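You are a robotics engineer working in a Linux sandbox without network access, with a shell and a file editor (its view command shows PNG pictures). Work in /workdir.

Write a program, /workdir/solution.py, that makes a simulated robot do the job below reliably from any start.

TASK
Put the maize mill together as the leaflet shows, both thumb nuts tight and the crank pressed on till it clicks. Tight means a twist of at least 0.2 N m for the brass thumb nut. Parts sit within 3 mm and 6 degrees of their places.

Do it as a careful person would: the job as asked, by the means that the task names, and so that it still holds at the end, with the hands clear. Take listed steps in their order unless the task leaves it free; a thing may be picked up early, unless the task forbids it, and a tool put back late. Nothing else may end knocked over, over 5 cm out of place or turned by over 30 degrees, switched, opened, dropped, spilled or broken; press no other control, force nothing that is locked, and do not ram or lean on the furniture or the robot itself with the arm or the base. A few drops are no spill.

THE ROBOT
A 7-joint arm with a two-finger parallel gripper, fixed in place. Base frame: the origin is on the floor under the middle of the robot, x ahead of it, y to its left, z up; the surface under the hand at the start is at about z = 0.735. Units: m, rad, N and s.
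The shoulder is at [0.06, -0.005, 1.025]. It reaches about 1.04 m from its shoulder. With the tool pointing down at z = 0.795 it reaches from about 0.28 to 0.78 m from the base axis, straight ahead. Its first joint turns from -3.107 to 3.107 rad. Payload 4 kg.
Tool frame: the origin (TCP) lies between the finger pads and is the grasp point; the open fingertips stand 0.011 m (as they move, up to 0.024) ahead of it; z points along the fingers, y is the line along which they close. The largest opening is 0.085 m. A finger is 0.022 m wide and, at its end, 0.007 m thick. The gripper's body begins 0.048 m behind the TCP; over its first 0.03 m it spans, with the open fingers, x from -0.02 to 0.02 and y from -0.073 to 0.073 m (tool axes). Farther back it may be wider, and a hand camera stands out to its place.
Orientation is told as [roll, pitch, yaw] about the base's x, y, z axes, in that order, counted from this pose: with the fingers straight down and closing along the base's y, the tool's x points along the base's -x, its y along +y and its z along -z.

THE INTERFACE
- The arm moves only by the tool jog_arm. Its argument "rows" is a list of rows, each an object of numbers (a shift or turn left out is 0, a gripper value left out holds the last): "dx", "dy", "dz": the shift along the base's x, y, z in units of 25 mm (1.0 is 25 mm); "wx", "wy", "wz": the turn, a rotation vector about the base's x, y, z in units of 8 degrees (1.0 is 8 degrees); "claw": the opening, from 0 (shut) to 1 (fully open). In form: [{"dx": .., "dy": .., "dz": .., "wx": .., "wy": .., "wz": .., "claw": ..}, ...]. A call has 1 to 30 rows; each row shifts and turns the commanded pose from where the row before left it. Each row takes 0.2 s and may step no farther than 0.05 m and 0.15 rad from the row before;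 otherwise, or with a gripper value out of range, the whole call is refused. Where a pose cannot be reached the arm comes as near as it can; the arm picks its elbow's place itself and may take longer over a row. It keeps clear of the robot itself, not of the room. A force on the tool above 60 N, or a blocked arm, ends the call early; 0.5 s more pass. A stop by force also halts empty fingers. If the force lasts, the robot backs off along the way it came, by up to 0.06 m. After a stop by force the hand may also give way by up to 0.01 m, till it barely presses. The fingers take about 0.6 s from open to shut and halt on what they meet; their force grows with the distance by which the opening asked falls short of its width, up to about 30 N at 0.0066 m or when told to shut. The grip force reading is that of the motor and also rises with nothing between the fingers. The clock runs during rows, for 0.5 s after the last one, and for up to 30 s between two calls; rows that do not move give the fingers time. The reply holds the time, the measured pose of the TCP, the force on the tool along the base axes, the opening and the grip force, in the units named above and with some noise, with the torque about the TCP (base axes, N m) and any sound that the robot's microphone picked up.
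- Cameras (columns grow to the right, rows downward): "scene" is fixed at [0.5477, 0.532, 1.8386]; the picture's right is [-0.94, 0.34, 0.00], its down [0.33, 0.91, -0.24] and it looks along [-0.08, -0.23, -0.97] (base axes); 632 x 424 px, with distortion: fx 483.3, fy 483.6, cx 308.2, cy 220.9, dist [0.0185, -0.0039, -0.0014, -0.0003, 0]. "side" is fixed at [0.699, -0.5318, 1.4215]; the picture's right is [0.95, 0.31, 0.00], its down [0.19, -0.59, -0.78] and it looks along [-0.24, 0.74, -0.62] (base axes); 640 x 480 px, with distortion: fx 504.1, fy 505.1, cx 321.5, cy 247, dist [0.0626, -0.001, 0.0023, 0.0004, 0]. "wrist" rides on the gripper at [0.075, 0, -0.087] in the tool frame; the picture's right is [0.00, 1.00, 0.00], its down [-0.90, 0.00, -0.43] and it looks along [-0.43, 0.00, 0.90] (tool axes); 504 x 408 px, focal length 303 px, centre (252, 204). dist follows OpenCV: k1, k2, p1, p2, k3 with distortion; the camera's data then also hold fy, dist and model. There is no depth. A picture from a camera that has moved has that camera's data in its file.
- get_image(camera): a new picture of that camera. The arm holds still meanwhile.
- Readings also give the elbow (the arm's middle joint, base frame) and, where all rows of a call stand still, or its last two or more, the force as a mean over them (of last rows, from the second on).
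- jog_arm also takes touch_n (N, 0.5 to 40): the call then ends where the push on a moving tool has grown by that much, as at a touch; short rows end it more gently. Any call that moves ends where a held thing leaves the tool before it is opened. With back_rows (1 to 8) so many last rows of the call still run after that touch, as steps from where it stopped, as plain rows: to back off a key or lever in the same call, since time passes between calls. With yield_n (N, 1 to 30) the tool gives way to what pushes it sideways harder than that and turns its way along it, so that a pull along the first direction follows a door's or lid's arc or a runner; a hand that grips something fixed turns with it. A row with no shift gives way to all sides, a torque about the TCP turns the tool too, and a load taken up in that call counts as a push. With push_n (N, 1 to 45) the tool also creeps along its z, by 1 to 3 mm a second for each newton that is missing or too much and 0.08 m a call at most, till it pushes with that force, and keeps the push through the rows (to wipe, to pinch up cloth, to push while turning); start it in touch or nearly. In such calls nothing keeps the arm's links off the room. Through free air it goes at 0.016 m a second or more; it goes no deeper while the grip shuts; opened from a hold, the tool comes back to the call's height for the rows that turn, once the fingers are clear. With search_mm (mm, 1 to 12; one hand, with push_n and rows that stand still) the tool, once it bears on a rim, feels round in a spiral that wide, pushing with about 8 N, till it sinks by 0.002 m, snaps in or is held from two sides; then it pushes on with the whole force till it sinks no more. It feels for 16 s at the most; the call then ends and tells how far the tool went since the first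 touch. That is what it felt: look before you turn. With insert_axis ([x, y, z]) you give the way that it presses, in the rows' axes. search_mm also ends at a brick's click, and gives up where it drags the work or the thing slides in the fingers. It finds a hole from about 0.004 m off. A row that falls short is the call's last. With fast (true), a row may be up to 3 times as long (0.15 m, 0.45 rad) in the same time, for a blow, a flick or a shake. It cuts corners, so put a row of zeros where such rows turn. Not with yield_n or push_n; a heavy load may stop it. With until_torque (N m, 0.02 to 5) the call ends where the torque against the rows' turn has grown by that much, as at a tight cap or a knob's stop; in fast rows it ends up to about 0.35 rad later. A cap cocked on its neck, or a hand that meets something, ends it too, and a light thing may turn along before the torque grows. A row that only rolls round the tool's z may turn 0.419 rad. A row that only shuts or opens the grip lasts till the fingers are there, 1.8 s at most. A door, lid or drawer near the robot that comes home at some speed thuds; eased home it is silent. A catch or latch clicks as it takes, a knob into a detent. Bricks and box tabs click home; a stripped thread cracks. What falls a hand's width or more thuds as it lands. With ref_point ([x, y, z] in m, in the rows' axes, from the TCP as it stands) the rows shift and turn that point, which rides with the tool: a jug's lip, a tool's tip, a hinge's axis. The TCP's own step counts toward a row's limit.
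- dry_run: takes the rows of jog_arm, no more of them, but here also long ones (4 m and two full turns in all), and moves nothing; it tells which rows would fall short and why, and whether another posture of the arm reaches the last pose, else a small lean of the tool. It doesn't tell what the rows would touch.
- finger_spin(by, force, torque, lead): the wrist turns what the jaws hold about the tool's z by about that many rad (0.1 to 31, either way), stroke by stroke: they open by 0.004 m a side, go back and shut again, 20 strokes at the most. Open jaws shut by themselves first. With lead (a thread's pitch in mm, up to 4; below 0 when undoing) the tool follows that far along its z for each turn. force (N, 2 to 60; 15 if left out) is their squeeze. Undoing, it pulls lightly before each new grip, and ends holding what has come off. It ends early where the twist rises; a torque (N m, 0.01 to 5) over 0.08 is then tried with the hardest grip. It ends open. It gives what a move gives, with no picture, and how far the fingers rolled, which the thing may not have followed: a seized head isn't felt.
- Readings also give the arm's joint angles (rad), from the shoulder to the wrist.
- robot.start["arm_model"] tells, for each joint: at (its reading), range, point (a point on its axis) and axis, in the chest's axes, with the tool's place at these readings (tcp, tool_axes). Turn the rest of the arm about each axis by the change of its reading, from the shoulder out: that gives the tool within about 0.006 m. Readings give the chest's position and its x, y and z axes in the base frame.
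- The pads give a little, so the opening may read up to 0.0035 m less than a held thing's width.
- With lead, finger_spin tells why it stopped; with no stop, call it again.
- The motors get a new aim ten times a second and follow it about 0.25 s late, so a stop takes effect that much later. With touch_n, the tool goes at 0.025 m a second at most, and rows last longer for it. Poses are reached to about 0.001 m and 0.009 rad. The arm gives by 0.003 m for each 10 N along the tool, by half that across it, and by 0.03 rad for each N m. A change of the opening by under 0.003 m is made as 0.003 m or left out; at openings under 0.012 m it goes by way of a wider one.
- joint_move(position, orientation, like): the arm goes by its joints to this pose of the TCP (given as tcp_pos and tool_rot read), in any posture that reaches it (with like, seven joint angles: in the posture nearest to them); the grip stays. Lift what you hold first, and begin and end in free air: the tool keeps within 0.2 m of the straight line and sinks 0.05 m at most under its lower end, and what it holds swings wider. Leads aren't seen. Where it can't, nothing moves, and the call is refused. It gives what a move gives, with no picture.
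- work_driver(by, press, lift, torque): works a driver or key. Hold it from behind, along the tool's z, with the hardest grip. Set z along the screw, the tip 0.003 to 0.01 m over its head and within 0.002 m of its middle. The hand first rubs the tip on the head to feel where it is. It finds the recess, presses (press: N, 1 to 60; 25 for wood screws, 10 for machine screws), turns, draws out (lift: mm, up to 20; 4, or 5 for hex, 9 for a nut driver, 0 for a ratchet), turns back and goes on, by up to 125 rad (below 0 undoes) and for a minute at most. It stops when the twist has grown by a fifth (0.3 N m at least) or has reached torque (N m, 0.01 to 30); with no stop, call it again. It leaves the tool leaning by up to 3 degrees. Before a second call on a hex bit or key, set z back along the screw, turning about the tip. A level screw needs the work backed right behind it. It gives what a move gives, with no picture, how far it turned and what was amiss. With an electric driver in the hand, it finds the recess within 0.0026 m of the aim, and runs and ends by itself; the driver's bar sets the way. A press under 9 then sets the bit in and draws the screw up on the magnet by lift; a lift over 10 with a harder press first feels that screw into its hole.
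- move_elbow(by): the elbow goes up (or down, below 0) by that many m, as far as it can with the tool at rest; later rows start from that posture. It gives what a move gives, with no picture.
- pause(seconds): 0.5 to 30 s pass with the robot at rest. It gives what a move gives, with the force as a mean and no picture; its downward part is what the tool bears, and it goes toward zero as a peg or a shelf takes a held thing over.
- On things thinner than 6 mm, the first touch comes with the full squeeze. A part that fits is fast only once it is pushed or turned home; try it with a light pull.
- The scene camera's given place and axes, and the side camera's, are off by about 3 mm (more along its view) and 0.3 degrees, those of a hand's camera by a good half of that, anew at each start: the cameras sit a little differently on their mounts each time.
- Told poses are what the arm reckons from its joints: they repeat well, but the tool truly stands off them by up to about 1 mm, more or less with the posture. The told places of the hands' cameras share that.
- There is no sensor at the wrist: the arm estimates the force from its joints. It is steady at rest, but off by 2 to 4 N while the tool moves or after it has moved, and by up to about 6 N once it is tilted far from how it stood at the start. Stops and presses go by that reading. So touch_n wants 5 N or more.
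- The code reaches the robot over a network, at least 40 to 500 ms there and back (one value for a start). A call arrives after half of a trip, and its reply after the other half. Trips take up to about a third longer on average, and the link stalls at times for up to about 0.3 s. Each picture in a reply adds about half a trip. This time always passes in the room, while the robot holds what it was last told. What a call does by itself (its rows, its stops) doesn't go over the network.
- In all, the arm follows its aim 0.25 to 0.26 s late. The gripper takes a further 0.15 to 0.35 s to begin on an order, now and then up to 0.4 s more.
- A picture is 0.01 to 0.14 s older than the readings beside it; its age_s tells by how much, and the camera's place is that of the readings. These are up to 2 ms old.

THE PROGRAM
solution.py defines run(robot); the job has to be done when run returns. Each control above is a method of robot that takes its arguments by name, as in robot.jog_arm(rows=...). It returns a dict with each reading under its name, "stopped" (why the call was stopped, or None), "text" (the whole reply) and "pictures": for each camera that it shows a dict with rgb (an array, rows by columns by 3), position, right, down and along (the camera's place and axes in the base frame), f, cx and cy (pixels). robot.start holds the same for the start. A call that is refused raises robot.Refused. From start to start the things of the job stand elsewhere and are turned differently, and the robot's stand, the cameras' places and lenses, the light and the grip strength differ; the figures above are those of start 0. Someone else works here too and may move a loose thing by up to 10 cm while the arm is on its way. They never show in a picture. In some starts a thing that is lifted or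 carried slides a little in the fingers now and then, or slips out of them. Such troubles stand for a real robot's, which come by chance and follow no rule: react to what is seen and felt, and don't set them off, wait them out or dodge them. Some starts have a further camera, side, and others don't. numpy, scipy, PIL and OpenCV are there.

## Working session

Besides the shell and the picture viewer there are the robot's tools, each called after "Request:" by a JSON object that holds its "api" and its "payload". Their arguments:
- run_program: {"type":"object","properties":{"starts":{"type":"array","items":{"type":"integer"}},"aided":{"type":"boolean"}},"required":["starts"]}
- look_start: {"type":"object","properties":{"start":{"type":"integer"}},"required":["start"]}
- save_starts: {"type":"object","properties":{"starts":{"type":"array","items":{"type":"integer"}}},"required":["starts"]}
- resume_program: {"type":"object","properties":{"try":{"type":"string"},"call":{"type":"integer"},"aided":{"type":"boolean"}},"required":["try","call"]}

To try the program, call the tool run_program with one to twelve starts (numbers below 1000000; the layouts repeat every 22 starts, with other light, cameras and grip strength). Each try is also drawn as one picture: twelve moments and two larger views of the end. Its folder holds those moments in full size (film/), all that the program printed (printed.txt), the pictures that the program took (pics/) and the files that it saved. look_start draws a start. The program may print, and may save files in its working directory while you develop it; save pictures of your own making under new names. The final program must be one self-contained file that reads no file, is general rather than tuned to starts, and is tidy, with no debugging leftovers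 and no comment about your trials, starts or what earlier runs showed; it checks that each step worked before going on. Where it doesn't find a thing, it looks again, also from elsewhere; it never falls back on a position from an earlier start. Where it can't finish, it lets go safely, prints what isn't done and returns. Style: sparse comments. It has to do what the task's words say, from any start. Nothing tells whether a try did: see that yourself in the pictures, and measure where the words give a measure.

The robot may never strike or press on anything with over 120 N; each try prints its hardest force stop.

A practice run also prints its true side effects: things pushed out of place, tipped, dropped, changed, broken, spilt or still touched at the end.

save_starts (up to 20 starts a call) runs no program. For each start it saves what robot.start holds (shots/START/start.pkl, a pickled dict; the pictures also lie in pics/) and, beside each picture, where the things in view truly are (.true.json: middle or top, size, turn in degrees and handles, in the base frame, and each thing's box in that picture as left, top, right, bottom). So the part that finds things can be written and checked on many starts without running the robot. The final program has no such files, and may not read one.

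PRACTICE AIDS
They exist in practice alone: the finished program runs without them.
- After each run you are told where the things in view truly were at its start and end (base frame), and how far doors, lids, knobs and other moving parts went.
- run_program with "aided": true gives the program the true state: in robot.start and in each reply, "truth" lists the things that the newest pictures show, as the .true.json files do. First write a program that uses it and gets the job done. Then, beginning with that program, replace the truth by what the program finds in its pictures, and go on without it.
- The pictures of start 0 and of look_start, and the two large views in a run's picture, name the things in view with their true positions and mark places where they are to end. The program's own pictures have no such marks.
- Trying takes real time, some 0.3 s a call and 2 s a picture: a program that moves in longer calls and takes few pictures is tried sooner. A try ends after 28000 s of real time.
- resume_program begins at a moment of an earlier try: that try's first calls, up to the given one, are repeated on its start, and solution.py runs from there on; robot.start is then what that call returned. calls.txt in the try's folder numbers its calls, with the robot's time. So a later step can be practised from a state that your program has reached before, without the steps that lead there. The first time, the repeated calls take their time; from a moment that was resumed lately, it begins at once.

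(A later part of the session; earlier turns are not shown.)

```bash
cd /workdir; cat src/10_geom.py src/20_parts.py src/25_kinds.py; ls src; cat src/0*.py
```

```text
"""Puts the maize mill together.

Parts are found by fitting their shapes to the edges in the wrist camera's pictures. Each
one gets a grip that is clear and in reach both where it lies and where it goes, is measured
again in the fingers, set in place under a force guard and checked by eye.
"""
import copy
import itertools

import cv2
import numpy as np
from scipy import ndimage
from scipy.spatial import cKDTree
from scipy.spatial.transform import Rotation

MM = 0.001
DEG = np.pi / 180
X, Y, Z = np.eye(3)
DOWN = np.diag([-1.0, 1.0, -1.0])


class Trouble(Exception):
    """A step did not work; it may be tried again."""


# ---------------------------------------------------------------- poses

def norm(v):
    return float(np.linalg.norm(v))


def unit(v):
    return v / (np.linalg.norm(v, axis=-1, keepdims=True) + 1e-12)


def wrap(a, period=2 * np.pi):
    return (a + period / 2) % period - period / 2


def turn(v):
    return cv2.Rodrigues(np.asarray(v, float))[0]


def turn_of(R):
    return Rotation.from_matrix(R).as_rotvec()


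def swing(a, b):
    """The least turn that takes direction a to direction b."""
    c = np.cross(a, b)
    return turn(unit(c) * np.arctan2(norm(c), a @ b))


def heading(v):
    return float(np.arctan2(v[1], v[0]))


def level(a):
    return np.array([np.cos(a), np.sin(a), 0.0])


def pose(p=(0, 0, 0), R=None):
    T = np.eye(4)
    T[:3, 3] = p
    if R is not None:
        T[:3, :3] = R
    return T


def inv(T):
    return pose(-T[:3, :3].T @ T[:3, 3], T[:3, :3].T)


def put(T, P):
    return np.asarray(P) @ T[:3, :3].T + T[:3, 3]


def shifted(T, d):
    return pose(T[:3, 3] + d, T[:3, :3])


def turned(T, R, about):
    return pose(about + R @ (T[:3, 3] - about), R @ T[:3, :3])


def tilt(T):
    return float(np.arccos(np.clip(T[2, 2], -1, 1)))


def steps(a, b, step):
    n = max(int(abs(b - a) / step), 1)
    return a + (b - a) * (np.arange(n) + 0.5) / n


# ---------------------------------------------------------------- shapes (given in mm)

class Lathe:
    """A closed (radius, height) profile turned about an upright axis at x."""

    def __init__(self, profile, x=0.0):
        self.a = np.array(profile, float) * MM
        self.b = np.roll(self.a, -1, axis=0)
        self.at = X * x * MM

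    def inside(self, P):
        r, z = np.hypot(P[:, :1] - self.at[0], P[:, 1:2]), P[:, 2:]
        (r0, z0), (r1, z1) = self.a.T, self.b.T
        crossed = ((z0 > z) != (z1 > z)) & (r < r0 + (z - z0) * (r1 - r0) / (z1 - z0 + 1e-12))
        return crossed.sum(1) % 2 == 1

    def ring(self, r, z, step, least):
        a = steps(0, 2 * np.pi, min(step / max(r, 1e-6), 2 * np.pi / least))
        c, s = np.cos(a), np.sin(a)
        return np.c_[r * c, r * s, z + 0 * a] + self.at, np.c_[-s, c, 0 * a]

    def edges(self, step):
        return [self.ring(r, z, step, 20) for r, z in self.a if r > 0]

    def flanks(self, step):
        """Rows of (x, radius, height, slope) along the outer sides."""
        return [(self.at[0], r0 + (z - z0) * (r1 - r0) / (z1 - z0), z, (r1 - r0) / (z1 - z0))
                for (r0, z0), (r1, z1) in zip(self.a, self.b) if z1 - z0 > 2.5 * MM
                for z in steps(z0, z1, step)]

    def skin(self, step):
        return np.vstack([self.ring(*(a + (b - a) * t), step, 8)[0] for a, b in zip(self.a, self.b)
                          if a[0] + b[0] > 0
                          for t in np.linspace(0, 1, int(norm(b - a) / step) + 2)[:-1]])

    def hits(self, P, D):
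        """Distances along rays at which they cross the surface (nan where they don't)."""
        P = P - self.at
        (r0, z0), (r1, z1) = self.a.T, self.b.T
        pz, dz = P[:, 2:], D[:, 2:]
        pp, pd, dd = ((U[:, :2] * V[:, :2]).sum(1)[:, None] for U, V in ((P, P), (P, D), (D, D)))
        flat = np.abs(z1 - z0) < 1e-7
        k = (r1 - r0) / np.where(flat, 1, z1 - z0)
        m, n = r0 + k * (pz - z0), k * dz
        a, b = dd - n * n, pd - m * n
        with np.errstate(all='ignore'):
            root = np.sqrt(b * b - a * (pp - m * m))
            out = []
            for t in ((-b - root) / a, (-b + root) / a):
                z = pz + t * dz
                out.append(np.where(~flat & ((z - z0) * (z - z1) <= 0), t, np.nan))
            t = (z0[flat] - pz) / dz
            r = np.sqrt(pp + 2 * pd * t + dd * t * t)
            out.append(np.where((r - r0[flat]) * (r - r1[flat]) <= 0, t, np.nan))
        return np.hstack(out)


class Block:
    def __init__(self, x0, x1, y0, y1, z0, z1):
        self.lo = np.minimum([x0, y0, z0], [x1, y1, z1]) * MM
        self.hi = np.maximum([x0, y0, z0], [x1, y1, z1]) * MM

    def inside(self, P):
        return ((P > self.lo) & (P < self.hi)).all(1)

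    def edges(self, step):
        out = []
        for i in range(3):
            s = steps(self.lo[i], self.hi[i], step)
            j, k = (i + 1) % 3, (i + 2) % 3
            for u, v in itertools.product((self.lo[j], self.hi[j]), (self.lo[k], self.hi[k])):
                P = np.empty((len(s), 3))
                P[:, i], P[:, j], P[:, k] = s, u, v
                out.append((P, np.tile(np.eye(3)[i], (len(s), 1))))
        return out

    def flanks(self, step):
        return []

    def skin(self, step):
        axes = [np.linspace(a, b, int((b - a) / step) + 2) for a, b in zip(self.lo, self.hi)]
        P = np.stack(np.meshgrid(*axes), -1).reshape(-1, 3)
        return P[(np.isclose(P, self.lo) | np.isclose(P, self.hi)).any(1)]

    def hits(self, P, D):
        a, b = (self.lo - P) / (D + 1e-12), (self.hi - P) / (D + 1e-12)
        t = np.c_[np.minimum(a, b).max(1), np.maximum(a, b).min(1)]
        return np.where((t[:, 0] < t[:, 1])[:, None], t, np.nan)


def tube(inner, outer, z0, z1, x=0.0):
    return Lathe([(inner, z0), (outer, z0), (outer, z1), (inner, z1)], x)


class Shape:
    """Solids less cuts, with points along its edges and over its skin."""

    def __init__(self, solids, cuts=(), step=2.0):
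        self.solids, self.cuts = solids, cuts
        P, T = (np.vstack(v) for v in zip(*[e for s in [*solids, *cuts] for e in s.edges(step * MM)]))
        u = unit(np.cross(T, [0.21, 0.33, 0.92]))
        v = np.cross(T, u)
        filled = np.mean([self.inside(P + 0.4 * MM * (np.cos(a) * u + np.sin(a) * v))
                          for a in steps(0, 2 * np.pi, 0.26)], axis=0)
        sharp = (np.abs(filled - 0.5) > 0.1) & (filled > 0) & (filled < 1)
        self.edge, self.along = P[sharp], T[sharp]
        self.flank = np.array([f for s in solids for f in s.flanks(step * MM)]).reshape(-1, 4)
        self.skin = np.vstack([s.skin(4 * MM) for s in solids])
        self.middle = (self.skin.min(0) + self.skin.max(0)) / 2
        self.radius = np.linalg.norm(self.skin - self.middle, axis=1).max()

    def inside(self, P):
        within = np.any([s.inside(P) for s in self.solids], axis=0)
        for cut in self.cuts:
            within &= ~cut.inside(P)
        return within

    def hides(self, P, eye, slack=0.0):
        """Which of the points this shape hides from the eye."""
        D = unit(eye - P)
        off = self.middle - P
        along = (off * D).sum(1)
        near = ((off * off).sum(1) - along ** 2 < self.radius ** 2) & (along > -self.radius)
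        hidden = np.zeros(len(P), bool)
        if near.any():
            P, D = P[near], D[near]
            t = np.hstack([s.hits(P, D) for s in self.solids])
            hit = (t > slack) & (t < np.linalg.norm(eye - P, axis=1)[:, None])
            for cut in self.cuts:
                i, j = np.nonzero(hit)
                hit[i, j] = ~cut.inside(P[i] + D[i] * t[i, j, None])
            hidden[near] = hit.any(1)
        return hidden

    def outline(self, eye):
        """The edge and flank points seen from the eye, with their directions."""
        P, T = [self.edge], [self.along]
        x, r, z, k = self.flank.T
        cos = (r + k * (eye[2] - z)) / (np.hypot(eye[0] - x, eye[1]) + 1e-9)
        x, r, z, k, cos = (v[np.abs(cos) < 0.98] for v in (x, r, z, k, cos))
        for side in (-1, 1):
            a = np.arctan2(eye[1], eye[0] - x) + side * np.arccos(cos)
            P.append(np.c_[x + r * np.cos(a), r * np.sin(a), z])
            T.append(unit(np.c_[k * np.cos(a), k * np.sin(a), 1 + 0 * a]))
        P, T = np.vstack(P), np.vstack(T)
        seen = ~self.hides(P, eye, 0.6 * MM) & (np.abs((unit(eye - P) * T).sum(1)) < 0.95)
        return P[seen], T[seen]


# ---------------------------------------------------------------- the hand

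MOUNT = pose([0.075, 0, -0.0874], turn(-25.5 * DEG * Y) @ turn(90 * DEG * Z))
FULL_GAP = 0.0852


def tip_reach(gap):
    """How far the fingertips stand ahead of the TCP; they advance as they close."""
    return (np.sqrt(57.15 ** 2 - (gap / MM / 2 - 5) ** 2) - 32.6) * MM


FINGER_SHAPES = {}


def finger_shape(gap):
    """What the hand hides from its camera at an opening in mm."""
    if gap not in FINGER_SHAPES:
        h, tip = gap / 2, tip_reach(gap * MM) / MM
        FINGER_SHAPES[gap] = Shape([b for s in (-1, 1) for b in (
            Block(-11.5, 11, s * (h - 0.5), s * (h + 9), tip - 38, tip + 0.7),
            Block(-9, 9, s * (h + 8), s * (h + 16), tip - 38, tip - 6),
            Block(-15, 15, s * (h + 2), s * (h + 34), tip - 70, tip - 32),
            Block(-20, 20, 0, s * 45, -70, -47))], step=50)
    return FINGER_SHAPES[gap]


class PadOutline:
    """The open finger pads' silhouette, which tells how the wrist camera truly sits."""
    LINES = [((9, 43.6, 10.5), (9, 49.6, 10.5), 8), ((8, 42.6, 10.5), (-9.4, 42.6, 10.5), 14),
             ((-10.4, 42.6, 9.5), (-10.4, 42.6, -25.5), 30), ((9, 50.6, 9.5), (9, 50.6, 5.5), 6),
             ((-10.4, 43.4, -26.5), (-10.4, 46.1, -26.5), 5)]
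    middle = MOUNT[:3, 3]

    def outline(self, eye):
        lines = [np.linspace(a, b, n) * [1, s, 1] * MM for s in (-1, 1) for a, b, n in self.LINES]
        return np.vstack(lines), np.vstack([unit(np.gradient(line, axis=0)) for line in lines])


# ---------------------------------------------------------------- the parts

TABLE, BOARD_TOP = 0.735, 0.744
ROD_X, ROD_TOP = 75, 197
BOARD = Shape([Block(-430, 430, -170, 170, -9, 0)], step=10)
LEAFLET_WIDTH, LEAFLET_HEIGHT, LEAFLET_LEAN = 0.42, 0.3, 30 * DEG


class Grip:
    """The tool's pose in a part's frame, the width between the pads there, and a cost."""

    def __init__(self, T, width, cost):
        self.T, self.width, self.cost = T, width, cost
        self.opening = max(width + 10 * MM, 20 * MM)

    def spun(self, angle, about=0 * X):
        return Grip(turned(self.T, turn(Z * angle), about), self.width, self.cost)


def across(radius, z0, z1, lows, leans, depths=(12,), x=0, cost=0.0):
    """Grips across a round stretch. The fingertips end at a height in lows; above 0 the camera leans low."""
    grips = []
    for low, lean, depth in itertools.product(lows, leans, depths):
        c, s = np.cos(lean * DEG), abs(np.sin(lean * DEG)) + 1e-6
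        at = low + depth * c + 11 * s
        touch = min(z1, at + min((38 - depth) / c, 11 / s)) - max(z0, at - min(depth / c, 11 / s))
        if touch > 5 and (lean or depth == depths[0]):
            R = turn(-lean * DEG * Y) @ DOWN
            p = np.array([x, 0, at]) * MM - R[:, 2] * (tip_reach(2 * radius * MM) - depth * MM)
            grips.append(Grip(pose(p, R), 2 * radius * MM, cost + 25 / touch + (abs(lean) / 40) ** 1.5))
    return grips


def pinch(radius, height, flare, width, depth=17):
    """Grips on a flaring wall at its rim."""
    grips = []
    for flip, lean in itertools.product((0, np.pi), (0, -15, 15)):
        R = turn(-flare * DEG * X) @ DOWN @ turn(flip * Z) @ turn(lean * DEG * Y)
        p = np.array([0, radius, height]) * MM - R[:, 2] * (tip_reach(width * MM) - depth * MM)
        grips.append(Grip(pose(p, R), width * MM, 1 + abs(lean) / 10))
    return grips


def all_round(grips, x=0):
    return [g.spun(a, X * x * MM) for g in grips for a in np.arange(0, 360, 15) * DEG]


def arms(root, half_width, thickness):
    return [s for side in (-1, 1) for s in (
        Block(side * root, side * (ROD_X - 5.8), -half_width, half_width, 0, thickness),
        tube(5.5, 12.85, 0, thickness, side * ROD_X))]


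class Kind:
    """A sort of part.

    period: the turn about its axis after which it looks the same (0: it is round).
    seat, mouth: the heights over the board of its underside when in place, and when it first meets its guide.
    grips: to fit it with; spare: further ones, only to stand it up with.
    looks: its colour, and how much of it shows that colour; tilts: how else it may rest.
    """

    def __init__(self, name, shape, period, seat=0, mouth=0, grips=(), spare=(), looks=None, tilts=(), flips=False):
        self.name, self.shape, self.period, self.tilts, self.flips = name, shape, period, tilts, flips
        self.colour, self.coloured = looks
        self.seat, self.mouth, self.grips, self.spare = seat * MM, mouth * MM, grips, spare
        self.height = shape.skin[:, 2].max()


def pillar(name, height, seat, lows, leans):
    body = Lathe([(5.05, 0), (9.8, 0), (10.9, 0.7), (10.9, height - 0.7), (9.8, height), (5.05, height)])
    return Kind(name, Shape([body]), 0, seat, ROD_TOP, across(10.9, 0, height, lows, leans),
                across(10.9, 0, height, (height / 2 - 10,), (-60, -45, -30, 30, 45), (1,)),
                looks=('pale', 0.1), tilts=(90,), flips=True)


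FOOT = Kind('foot', Shape([Block(-99.6, 99.6, -54.6, 54.6, 0, 15.8), tube(35.3, 39, 15.7, 20.6)] + [
    Lathe([(0, 5), (4.6, 5), (4.6, 180.4), (3.9, 180.4), (3.9, 195.5), (3.1, ROD_TOP), (0, ROD_TOP)], x)
    for x in (-ROD_X, ROD_X)]), np.pi, looks=('green', 0.7))
CUP = Kind('cup', Shape([Lathe([(0, 0), (30.85, 0), (39.8, 48), (40.8, 48), (40.8, 51), (37.45, 51), (28.95, 4),
                                (0, 4)])]), 0, 16.5, 21, pinch(38.3, 51, 10.5, 5), looks=('pale', 0.5), tilts=(15, 100))
SHORT = pillar('short pillar', 62.3, 16.5, (26, 34), (46, 52))
CHAMBER = Kind('chamber', Shape(
    arms(26.5, 10.7, 9.6) + [Block(s * 7, s * 22, -3.1, 3.1, 0, 8.3) for s in (-1, 1)] + [
        Lathe([(21.1, 0), (29.95, 0), (29.95, 28), (25.7, 28), (25.7, 8.35), (21.1, 8.35)]), tube(5.3, 9.7, 0, 10.2)],
    [Block(-6.4, 6.4, s * 22, s * 32, 20, 40) for s in (-1, 1)]), np.pi, 79, ROD_TOP,
    all_round(across(30, 0, 28, (3,), (0, -15, 15, -30, 30))), looks=('green', 0.6), tilts=(12, -12))
LUGS = Shape([Block(-4.6, 4.6, s * 21, s * 29.3, 9.8, 17) for s in (-1, 1)], step=1)
RING = Kind('ring', Shape([Lathe([(16.7, 0), (23.5, 0), (23.5, 29.8), (19.45, 29.8)])] + LUGS.solids), np.pi, 89, 107,
            all_round(across(23.5, 0, 30, (20.5,), (0, -8, 8), (4,))), all_round(across(23.5, 0, 30, (3,), (0, -30, 30))),
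            looks=('dark', 0.5), tilts=(15, -15))
SPINDLE = Kind('spindle', Shape([Lathe([(0, 0), (4.85, 0), (4.85, 10.3), (9.3, 10.3), (9.3, 13.8), (4.85, 13.8),
                                        (4.85, 136), (3.9, 138), (0, 138)])]), 0, 79, 89,
               across(5, 14, 138, (90,), (0, -15, 15, -30, 30)), looks=('pale', 0.05), tilts=(92,))
HOLDER = Kind('holder', Shape([Block(-16, 16, -16, 16, 0, 10)]), np.pi / 2, looks=('dark', 0.1))
STAND = Kind('spindle in its holder', Shape(SPINDLE.shape.solids + HOLDER.shape.solids), np.pi / 2, looks=('dark', 0.1))
CONE = Kind('cone', Shape([Lathe([(5.3, 0), (14.95, 0), (11.1, 23.6), (9, 23.6), (9, 49.5), (5.3, 49.5)])]), 0, 93, 217,
            across(10.5, 25, 50, (28, 31), (35, 42, 48)), across(10.5, 25, 50, (24,), (-45, -30, 0, 30, 45), (1,)),
            looks=('dark', 0.5), tilts=(95,))
HOPPER = Kind('hopper', Shape([Lathe([(25.1, 0), (28.8, 0), (28.8, 18.7), (52.1, 56.1), (51.9, 56.5), (49.2, 56.5),
                                      (25.1, 18.7)])]), 0, 107, 119, pinch(50.2, 56.5, 32.2, 5),
              looks=('pale', 0.3), tilts=(10,))
LONG = pillar('long pillar', 82.3, 89, (46, 56), (0, -15, 15, -30, 30, 46))
BRIDGE = Kind('bridge', Shape(arms(6.4, 8.7, 9.7) + [tube(5.4, 13.6, 0, 22)]), np.pi, 171, 217,
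              all_round(across(13.2, 0, 22, (3,), (0, -15, 15, -30, 30))), looks=('green', 0.6), tilts=(90, -90))
NUT = Kind('nut', Shape([tube(3.95, 13.75, 0, 14)]), 0, 181, ROD_TOP, across(13.3, 0, 14, (2.5,), (0,)),
           across(13.3, 0, 14, (2.5,), (0, -15, 15, -30, 30, -45), (2, 8)), looks=('brass', 0.4),
           tilts=(25, 48), flips=True)
CRANK = Kind('crank', Shape([
    Lathe([(5.8, 0), (12.9, 0), (12.9, 17.6), (0, 17.6), (0, 14), (5.8, 14)]), Block(8, 88, -7.1, 7.1, 0.3, 7.8),
    Lathe([(0, 7.8), (10, 7.8), (12.6, 12), (12.6, 36), (9, 42), (0, 42)], 80.5)]), 2 * np.pi, 203, 217,
    all_round(across(12.8, 0, 17.6, (2,), (0, -15, 15))),
    all_round(across(12.6, 11, 38, (10, 16), (0, -30, 30, -45, 45, -60), (1, 5), x=80.5), 80.5),
    looks=('green', 0.4), tilts=(90, -90))

# The leaflet's order, each with the side of the mill that it goes to.
ORDER = [(CUP, 0), (SHORT, -1), (SHORT, 1), (CHAMBER, 0), (RING, 0), (SPINDLE, 0), (CONE, 0), (HOPPER, 0),
         (LONG, -1), (LONG, 1), (BRIDGE, 0), (NUT, -1), (NUT, 1), (CRANK, 0)]
10_geom.py
20_parts.py
25_kinds.py
30_view.py
35_find.py
40_arm.py
50_plan.py
60_job.pycat: 'src/0*.py': No such file or directory
```

```bash
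cd /workdir; cat src/30_view.py src/35_find.py
```

```text
# ---------------------------------------------------------------- pictures and fits

def sample(image, uv, how=cv2.INTER_LINEAR):
    uv = np.asarray(uv, np.float32)
    flat = uv.reshape(-1, 2)
    padded = np.zeros((-(-len(flat) // 256) * 256 or 256, 2), np.float32)
    padded[:len(flat)] = flat
    out = cv2.remap(image, padded.reshape(-1, 256, 2), None, how)
    return out.reshape(len(padded), -1)[:len(flat)].reshape(uv.shape[:-1] + image.shape[2:])


def edge_field(image, blur):
    """Per pixel: edge contrast times the unit vector of twice the edge's normal angle."""
    smooth = cv2.GaussianBlur(image, (0, 0), blur)
    gx, gy = (cv2.Scharr(smooth, cv2.CV_32F, *d, scale=1 / 32) for d in ((1, 0), (0, 1)))
    xx, yy, xy = ((a * b).mean(2) for a, b in ((gx, gx), (gy, gy), (gx, gy)))
    light = cv2.GaussianBlur(image.mean(2), (0, 0), 5) + 25
    return np.dstack([xx - yy, 2 * xy]) / (np.sqrt(xx + yy + 1e-3) * light)[..., None]


class View:
    """A picture with its camera's pose; for the wrist camera also the tool's pose and opening."""
    FAINT = 0.03

    def __init__(self, picture, gap=None):
        self.rgb = np.asarray(picture['rgb'])
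        told = np.array([picture[k] for k in ('right', 'down', 'along')], float).T
        self.camera = pose(picture['position'], Rotation.from_matrix(told).as_matrix())
        self.tool, self.gap, self.load = None, gap, []
        self.f = np.array([picture['f'], picture.get('fy', picture['f'])], float)
        self.centre = np.array([picture['cx'], picture['cy']], float) - 0.5
        self.dist = np.array(picture.get('dist', np.zeros(5)), float)
        self.size = np.array(self.rgb.shape[1::-1])
        self.field = edge_field(self.rgb.astype(np.float32), 0.7)
        self.kept = {}

    @property
    def eye(self):
        return self.camera[:3, 3]

    def from_camera(self, camera, tool):
        other = copy.copy(self)
        other.camera, other.tool = camera, tool
        return other

    def holding(self, shape, hold):
        other = copy.copy(self)
        other.load = [(shape, self.tool @ hold)]
        return other

    def in_tool_frame(self):
        return self.from_camera(inv(self.tool) @ self.camera, np.eye(4))

    def project(self, P):
        Q = (np.asarray(P) - self.eye) @ self.camera[:3, :3]
        xy = Q[..., :2] / np.maximum(Q[..., 2:], 1e-3)
        if self.dist.any():
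            k1, k2, p1, p2, _ = self.dist
            x, y = np.clip(xy[..., 0], -2, 2), np.clip(xy[..., 1], -2, 2)
            rr = x * x + y * y
            k = 1 + rr * (k1 + k2 * rr)
            xy = np.stack([x * k + 2 * p1 * x * y + p2 * (rr + 2 * x * x),
                           y * k + 2 * p2 * x * y + p1 * (rr + 2 * y * y)], -1)
        return xy * self.f + self.centre

    def within(self, uv, margin=3):
        return ((uv > margin) & (uv < self.size - 1 - margin)).all(-1)

    def clear(self):
        """1 where the picture shows the room, 0 on the hand and the border."""
        if 'clear' not in self.kept:
            mask = np.zeros(self.rgb.shape[:2], np.float32)
            mask[2:-2, 2:-2] = 1
            for block in finger_shape(round(self.gap / MM)).solids if self.tool is not None else ():
                corners = put(self.tool, list(itertools.product(*zip(block.lo - MM, block.hi + MM))))
                cv2.fillConvexPoly(mask, cv2.convexHull(np.int32(np.clip(self.project(corners), -5000, 5000))), 0)
            self.kept['clear'] = mask
        return self.kept['clear']

    def seen(self, shape, T, others=(), hand=True):
        """The shape's outline at pose T, less what the hand and other things hide."""
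        P, D = shape.outline(put(inv(T), self.eye))
        W = put(T, P)
        keep = self.within(self.project(W))
        if hand and self.tool is not None:
            others = [*others, *self.load, (finger_shape(round(self.gap / MM)), self.tool)]
        for other, U in others:
            back = inv(U)
            keep[keep] = ~other.hides(put(back, W[keep]), put(back, self.eye), 0.3 * MM)
        return P[keep], D[keep]

    def normals(self, W, D):
        uv = self.project(W)
        d = unit(self.project(W + 1e-4 * D) - uv)
        n = np.stack([-d[..., 1], d[..., 0]], -1)
        return uv, n, np.stack([n[..., 0] ** 2 - n[..., 1] ** 2, 2 * n[..., 0] * n[..., 1]], -1)

    def nearest_edges(self, W, D, reach):
        """For each outline point: its normal, the offset to the likeliest edge, that edge's weight."""
        uv, n, double = self.normals(W, D)
        step = 0.5 if reach < 2 else 1.0
        d = step * np.arange(-int(2.5 * reach / step) - 1, int(2.5 * reach / step) + 2)
        s = (sample(self.field, uv[:, None] + d[:, None] * n[:, None], cv2.INTER_CUBIC) * double[:, None]).sum(2)
        s = np.maximum(s, 0)
        left, mid, right = s[:, :-2], s[:, 1:-1], s[:, 2:]
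        at = d[1:-1] + step * 0.5 * (right - left) / np.maximum(2 * mid - left - right, 1e-9)
        weight = np.where((mid > left) & (mid >= right),
                          mid ** 2 / (mid ** 2 + self.FAINT ** 2) * np.exp(-0.5 * np.minimum((at / reach) ** 2, 50)), 0)
        best = np.arange(len(uv)), weight.argmax(1)
        return n, np.where(weight[best] > 0, at[best], 0), weight[best]


def pixel_slopes(view, W, n, about):
    """How far points move along their image normals per shift and per turn about a point."""
    R = view.camera[:3, :3]
    Q = (W - view.eye) @ R
    g = (np.c_[n, -(n * Q[:, :2]).sum(1) / Q[:, 2]] * view.f[0] / Q[:, 2:]) @ R.T
    return np.c_[g, np.cross(W - about, g)]


class Fit:
    def __init__(self, T, score, scores, count, spread):
        self.T, self.score, self.scores, self.count, self.spread = T, score, scores, count, spread


def fit(shape, T0, views, loose, others=(), reaches=(3, 2, 1.3, 1), about=None, frame=None, start=None, hand=True):
    """Moves the shape till its outline lies on the pictures' edges.

    loose: how far it may stray from T0 along and about the axes of frame (mm and degrees),
    turning about its own point `about`.
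    """
    about = shape.middle if about is None else about
    axes = np.kron(np.eye(2), np.eye(3) if frame is None else frame)
    prior = axes @ np.diag((np.array(loose) * np.repeat([MM, DEG], 3) + 1e-7) ** -2.0) @ axes.T
    T = T0 if start is None else start
    H = prior
    for k, reach in enumerate(reaches):
        if k % 2 == 0:
            outlines = [(v, *v.seen(shape, T, others, hand)) for v in views]
        for _ in range(3):
            centre = put(T, about)
            strayed = np.r_[centre - put(T0, about), turn_of(T[:3, :3] @ T0[:3, :3].T)]
            H, g, weights = prior.copy(), -prior @ strayed, []
            for view, P, D in outlines:
                if len(P) < 8:
                    weights.append(np.zeros(0))
                    continue
                W = put(T, P)
                n, offset, weight = view.nearest_edges(W, D @ T[:3, :3].T, reach)
                J = pixel_slopes(view, W, n, centre)
                weights.append(weight)
                Jw = J.T * (weight / (2 * reach) ** 2)
                H += Jw @ J
                g += Jw @ offset
            move = np.linalg.solve(H, g)
            T = shifted(turned(T, turn(move[3:]), centre), move[:3])
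    count = sum(len(w) for w in weights)
    return Fit(T, sum(w.sum() for w in weights) / (count + 10), [w.mean() if len(w) else np.nan for w in weights],
               count, np.linalg.inv(H))


# ---------------------------------------------------------------- finding things

class Map:
    """A level grid onto which pictures are laid; its columns run along the frame's x."""

    def __init__(self, frame, half_x, half_y, cell):
        self.frame, self.cell = frame, cell
        self.size = np.ceil(np.array([half_x, half_y]) / cell / 4).astype(int) * 8

    def place(self, column, row, z):
        xy = (np.stack([column, row], -1) - (self.size - 1) / 2) * self.cell
        return put(self.frame, np.concatenate([xy, 0 * xy[..., :1]], -1)) * [1, 1, 0] + z * Z

    def lay(self, view, image, z):
        """The image as if all of it lay at height z, and where it has something to show."""
        coarse = np.meshgrid(*(np.arange(-4.5, n + 8, 8) for n in self.size))
        uv = np.clip(view.project(self.place(*coarse, z)), -2000, 3000).astype(np.float32)
        uv = cv2.resize(uv, None, fx=8, fy=8)[8:-8, 8:-8]
        return cv2.remap(image, uv, None, cv2.INTER_LINEAR), cv2.remap(view.clear(), uv, None, cv2.INTER_NEAREST)

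    def rise(self, views, shade, z, cap):
        """The mean gradient over the views of a colour measure, its size limited to cap."""
        total, count = 0, 0.5
        for view in views:
            laid, shown = self.lay(view, shade(view.rgb.astype(np.float32) + 8), z)
            shown = cv2.erode(shown, np.ones((5, 5)))
            laid = cv2.GaussianBlur(laid, (0, 0), 1)
            g = np.dstack([cv2.Scharr(laid, cv2.CV_32F, *d, scale=1 / 32) for d in ((1, 0), (0, 1))])
            total += g * (shown / np.sqrt((g * g).sum(2) + cap ** 2))[..., None]
            count += shown
        return total / np.sqrt(count)[..., None]

    def match(self, field, P, V):
        """For each cell: the sum over points P (from that cell) of the field along their vectors V."""
        at = P[:, :2] / self.cell
        half = np.ceil(np.abs(at).max(0)).astype(int) + 1
        kernel = np.zeros((2, 2 * half[1] + 1, 2 * half[0] + 1), np.float32)
        low = np.floor(at).astype(int)
        for corner in itertools.product((0, 1), (0, 1)):
            column, row = (low + corner + half).T
            for k in (0, 1):
                np.add.at(kernel[k], (row, column), V[:, k] * (1 - np.abs(low + corner - at)).prod(1))
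        return sum(cv2.filter2D(np.ascontiguousarray(field[..., k]), -1, kernel[k], borderType=cv2.BORDER_CONSTANT)
                   for k in (0, 1))

    def best(self, field, P, V, yaws, z):
        """The level pose at which points with vectors match the field best."""
        found = []
        for yaw in yaws:
            R = turn(Z * yaw)
            _, score, _, cell = cv2.minMaxLoc(self.match(field, P @ R.T, V @ R.T))
            found.append((score, pose(self.place(*cell, z), self.frame[:3, :3] @ R)))
        return max(found, key=lambda f: f[0])[1]


def find_board(views):
    """The board is yellower than the table. Its y points away from the robot."""
    grid = Map(pose(0.3 * X), 0.85, 1.05, 6 * MM)
    field = grid.rise(views, lambda c: np.clip(c[..., 1] / c[..., 0], 0, 1) * (c[..., 2] < 0.8 * c[..., 1] + 8),
                      BOARD_TOP, 0.006)
    top = BOARD.edge[:, 2] > -MM / 10
    P, V = BOARD.edge[top], np.cross(Z, BOARD.along[top])
    V = -V * np.sign((P * V).sum(1))[:, None]
    T = grid.best(field, P, V, np.arange(0, 180, 1.5) * DEG, BOARD_TOP)
    return T if T[:3, 1] @ T[:3, 3] > 0 else T @ pose(R=turn(Z * np.pi))


def find_leaflet(views, board):
    """By its white lower edge behind the board; the pose's z runs up the sheet."""
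    grid = Map(board @ pose(0.26 * Y), 0.75, 0.14, 3 * MM)
    field = grid.rise(views, lambda c: np.clip(c[..., 2] / c[..., 0], 0, 1), TABLE, 0.025)
    P = np.linspace(-X, X, 100) * LEAFLET_WIDTH / 2
    return grid.best(field, P, Y + 0 * P, np.arange(-25, 25, 1.0) * DEG, TABLE) @ pose(R=turn(-LEAFLET_LEAN * X))


def greenness(rgb):
    c = cv2.GaussianBlur(rgb.astype(np.float32), (0, 0), 0.6) + 4
    return np.clip((c[..., 1] / c[..., 0] - 1) / 0.12, 0, 1) * np.clip((c[..., 1] / c[..., 2] - 0.98) / 0.06, 0, 1)


def colour_match(kind, T, views):
    """From 0 to 1: how much of the part has its kind's colour, against the wood round it."""
    skin, middle = kind.shape.skin, put(T, kind.shape.middle)
    P = put(T, skin[::len(skin) // 200 + 1])
    around = middle + np.array([level(a) for a in steps(0, 2 * np.pi, 0.2)]) * (kind.shape.radius + 15 * MM)
    shares = []
    for view in views:
        own, wood = (sample(view.rgb, uv[sample(view.clear(), uv) > 0.9]) + 6.0
                     for uv in (view.project(P), view.project(around)))
        wood = wood[(wood[:, 0] > wood[:, 1]) & (wood[:, 1] > 1.1 * wood[:, 2])]
        if len(own) > len(P) / 2 and len(wood) > 5:
            r, g, b = (own / np.median(wood, axis=0)).T
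            shares.append(np.mean({'green': own[:, 1] > 1.05 * own[:, 0], 'brass': b < 0.75 * g, 'dark': g < 0.5,
                                   'pale': (b > 1.3 * r) & (own[:, 1] < 1.1 * own[:, 0])}[kind.colour]))
    return min(np.mean(shares) / kind.coloured, 1) if shares else 0.5


def resting(shape, R):
    """The pose in which the shape, turned by R, rests with its middle over the origin."""
    return pose(-(R @ shape.middle) * [1, 1, 0] - Z * (shape.skin @ R[2]).min(), R)


class Search:
    """Looks for shapes over a stretch of the table, by how well all views agree on their edges."""
    LAYER = 3 * MM

    def __init__(self, views, frame, half_x, half_y, green):
        self.grid, self.views, self.layers = Map(frame, half_x, half_y, (3 if green else 1.6) * MM), views, {}
        self.fields = []
        for view in views:
            field = edge_field(np.dstack([100 * greenness(view.rgb)] * 2), 1) if green else view.field
            size = np.linalg.norm(field, axis=2, keepdims=True)
            pixels = self.grid.cell * view.f[0] / (view.eye[2] - BOARD_TOP)
            field = cv2.GaussianBlur(field * size / (size ** 2 + 0.05 ** 2), (0, 0), 0.6 * pixels)
            c, s = level(-2 * heading(frame[:3, :3].T @ view.camera[:3, 0]))[:2]
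            self.fields.append(field @ np.array([[c, -s], [-s, -c]], np.float32))

    def layer(self, k):
        if k not in self.layers:
            laid = [self.grid.lay(v, f, TABLE + k * self.LAYER) for v, f in zip(self.views, self.fields)]
            self.layers[k] = (sum(f * shown[..., None] for f, shown in laid)
                              / (sum(shown for _, shown in laid) + 0.7)[..., None]).astype(np.float16)
        return self.layers[k].astype(np.float32)

    def peaks(self, shape, rest, yaws, floors, count):
        """The likeliest poses; floors gives each height that it may rest at with the cells where it may."""
        P, D = shape.outline(put(inv(rest), Z))
        P, D = put(rest, P), D @ rest[:3, :3].T
        flat = np.abs(D[:, 2]) < 0.75
        P, angle = P[flat], np.arctan2(D[flat, 0], -D[flat, 1])
        k = np.round(P[:, 2] / self.LAYER).astype(int)
        main = [n for n in np.argsort(-np.bincount(k))[:3] if (k == n).mean() > 0.1]
        scores, poses = [], []
        for yaw, (floor, allowed) in itertools.product(yaws, floors):
            R, V = turn(Z * yaw), np.c_[np.cos(2 * (angle + yaw)), np.sin(2 * (angle + yaw))]
            base = round((floor - TABLE) / self.LAYER)
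            scores.append(allowed * sum(self.grid.match(self.layer(base + n), P[k == n] @ R.T, V[k == n]) for n in main))
            poses.append((floor, pose(R=self.grid.frame[:3, :3] @ R) @ rest))
        which, score = np.argmax(scores, axis=0), np.max(scores, axis=0)
        found = []
        for _ in range(count):
            _, top, _, cell = cv2.minMaxLoc(score)
            if top <= 0:
                break
            floor, T = poses[which[cell[::-1]]]
            found.append((top / np.isin(k, main).sum(), shifted(T, self.grid.place(*cell, floor))))
            cv2.circle(score, cell, int(max(0.4 * shape.radius, 0.012) / self.grid.cell), 0, -1)
        return found


def polish(kind, T, views, others=()):
    """The best fit near a pose whose tilt is unsure."""
    centre = put(T, kind.shape.middle)
    starts = [T] + [turned(T, turn(12 * DEG * level(a)), centre) for a in steps(0, 2 * np.pi, 1.5)]
    fits = [fit(kind.shape, U, views, [5, 5, 5, 12, 12, 10], others, (5, 3, 2, 1.3)) for U in starts]
    return fit(kind.shape, max(fits, key=lambda f: f.score).T, views, [3, 3, 3, 8, 8, 8], others, (2, 1.3, 1))


def by_lugs(T, views):
    """The ring's pose, turned to where its lugs are seen."""
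    return max((fit(LUGS, T @ pose(R=turn(Z * a)), views, [0, 0, 0, 0, 0, 1.5], [(RING.shape, T @ pose(R=turn(Z * a)))], (1.3,))
                for a in np.arange(0, 180, 4) * DEG), key=lambda f: f.score).T


def overlap(kind, T, other, U):
    if norm(put(T, kind.shape.middle) - put(U, other.shape.middle)) > kind.shape.radius + other.shape.radius:
        return False
    gaps = cKDTree(put(U, other.shape.skin)).query(put(T, kind.shape.skin))[0]
    return (gaps < 3 * MM).mean() > 0.06


def find_parts(views, wanted, board, frame, half_x, half_y, known=()):
    """Finds parts of the wanted kinds, apart from the known ones, in a stretch of the table.

    Gives (kind, pose, merit) for each one found.
    """
    searches = {green: Search(views, frame, half_x, half_y, green) for green in {k.colour == 'green' for k in wanted}}
    pool = []

    def propose(kind, tilts):
        search = searches[kind.colour == 'green']
        cells = search.grid.place(*np.meshgrid(*(np.arange(n) for n in search.grid.size)), BOARD_TOP)
        beyond = (np.abs(put(inv(board), cells))[..., :2] - BOARD.skin.max(0)[:2]).max(2)
        floors = [(BOARD_TOP, beyond < 0.02), (TABLE, beyond > -0.01)]
        for angle in tilts:
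            period = 2 * np.pi if angle and not (kind.flips and angle == 90) else np.pi if angle else kind.period
            yaws = np.arange(0, period, min(0.009 / kind.shape.radius, 0.5)) if period else [0]
            rest = resting(kind.shape, turn(angle * DEG * X))
            for agreement, T in search.peaks(kind.shape, rest, yaws, floors, wanted.count(kind) + 3):
                if any(overlap(kind, T, k, U) for k, U in known):
                    continue
                found = fit(kind.shape, T, views, [4, 4, 3, 5, 5, 8], reaches=(4, 3, 2, 1.3, 1))
                colour = colour_match(kind, found.T, views)
                if (angle or found.score < 0.7) and found.score > 0.3 and colour > 0.5:
                    found = max(found, polish(kind, found.T, views), key=lambda f: f.score)
                    colour = colour_match(kind, found.T, views)
                pool.append((kind, found.T, found.score + 0.3 * (colour - 1) + 0.2 * (agreement - 0.3)))
                note('     cand', kind.name, angle, agreement, found.score, colour, put(found.T, kind.shape.middle) / MM, tilt(found.T) / DEG)  #D

    def choose(least):
        chosen = []
        for kind, T, merit in sorted(pool, key=lambda c: -c[2]):
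            if (merit > least and sum(k is kind for k, _, _ in chosen) < wanted.count(kind)
                    and not any(overlap(kind, T, k, U) or overlap(k, U, kind, T) for k, U, *_ in [*chosen, *known])):
                chosen.append((kind, T, merit))
        return chosen

    kinds = list(dict.fromkeys(wanted))
    for kind in kinds:
        propose(kind, [0])
    sure = [k for k, _, _ in choose(0.66)]
    for kind in kinds:
        if sure.count(kind) < wanted.count(kind) or kind is CRANK:
            propose(kind, kind.tilts)
    return choose(0.36)
```

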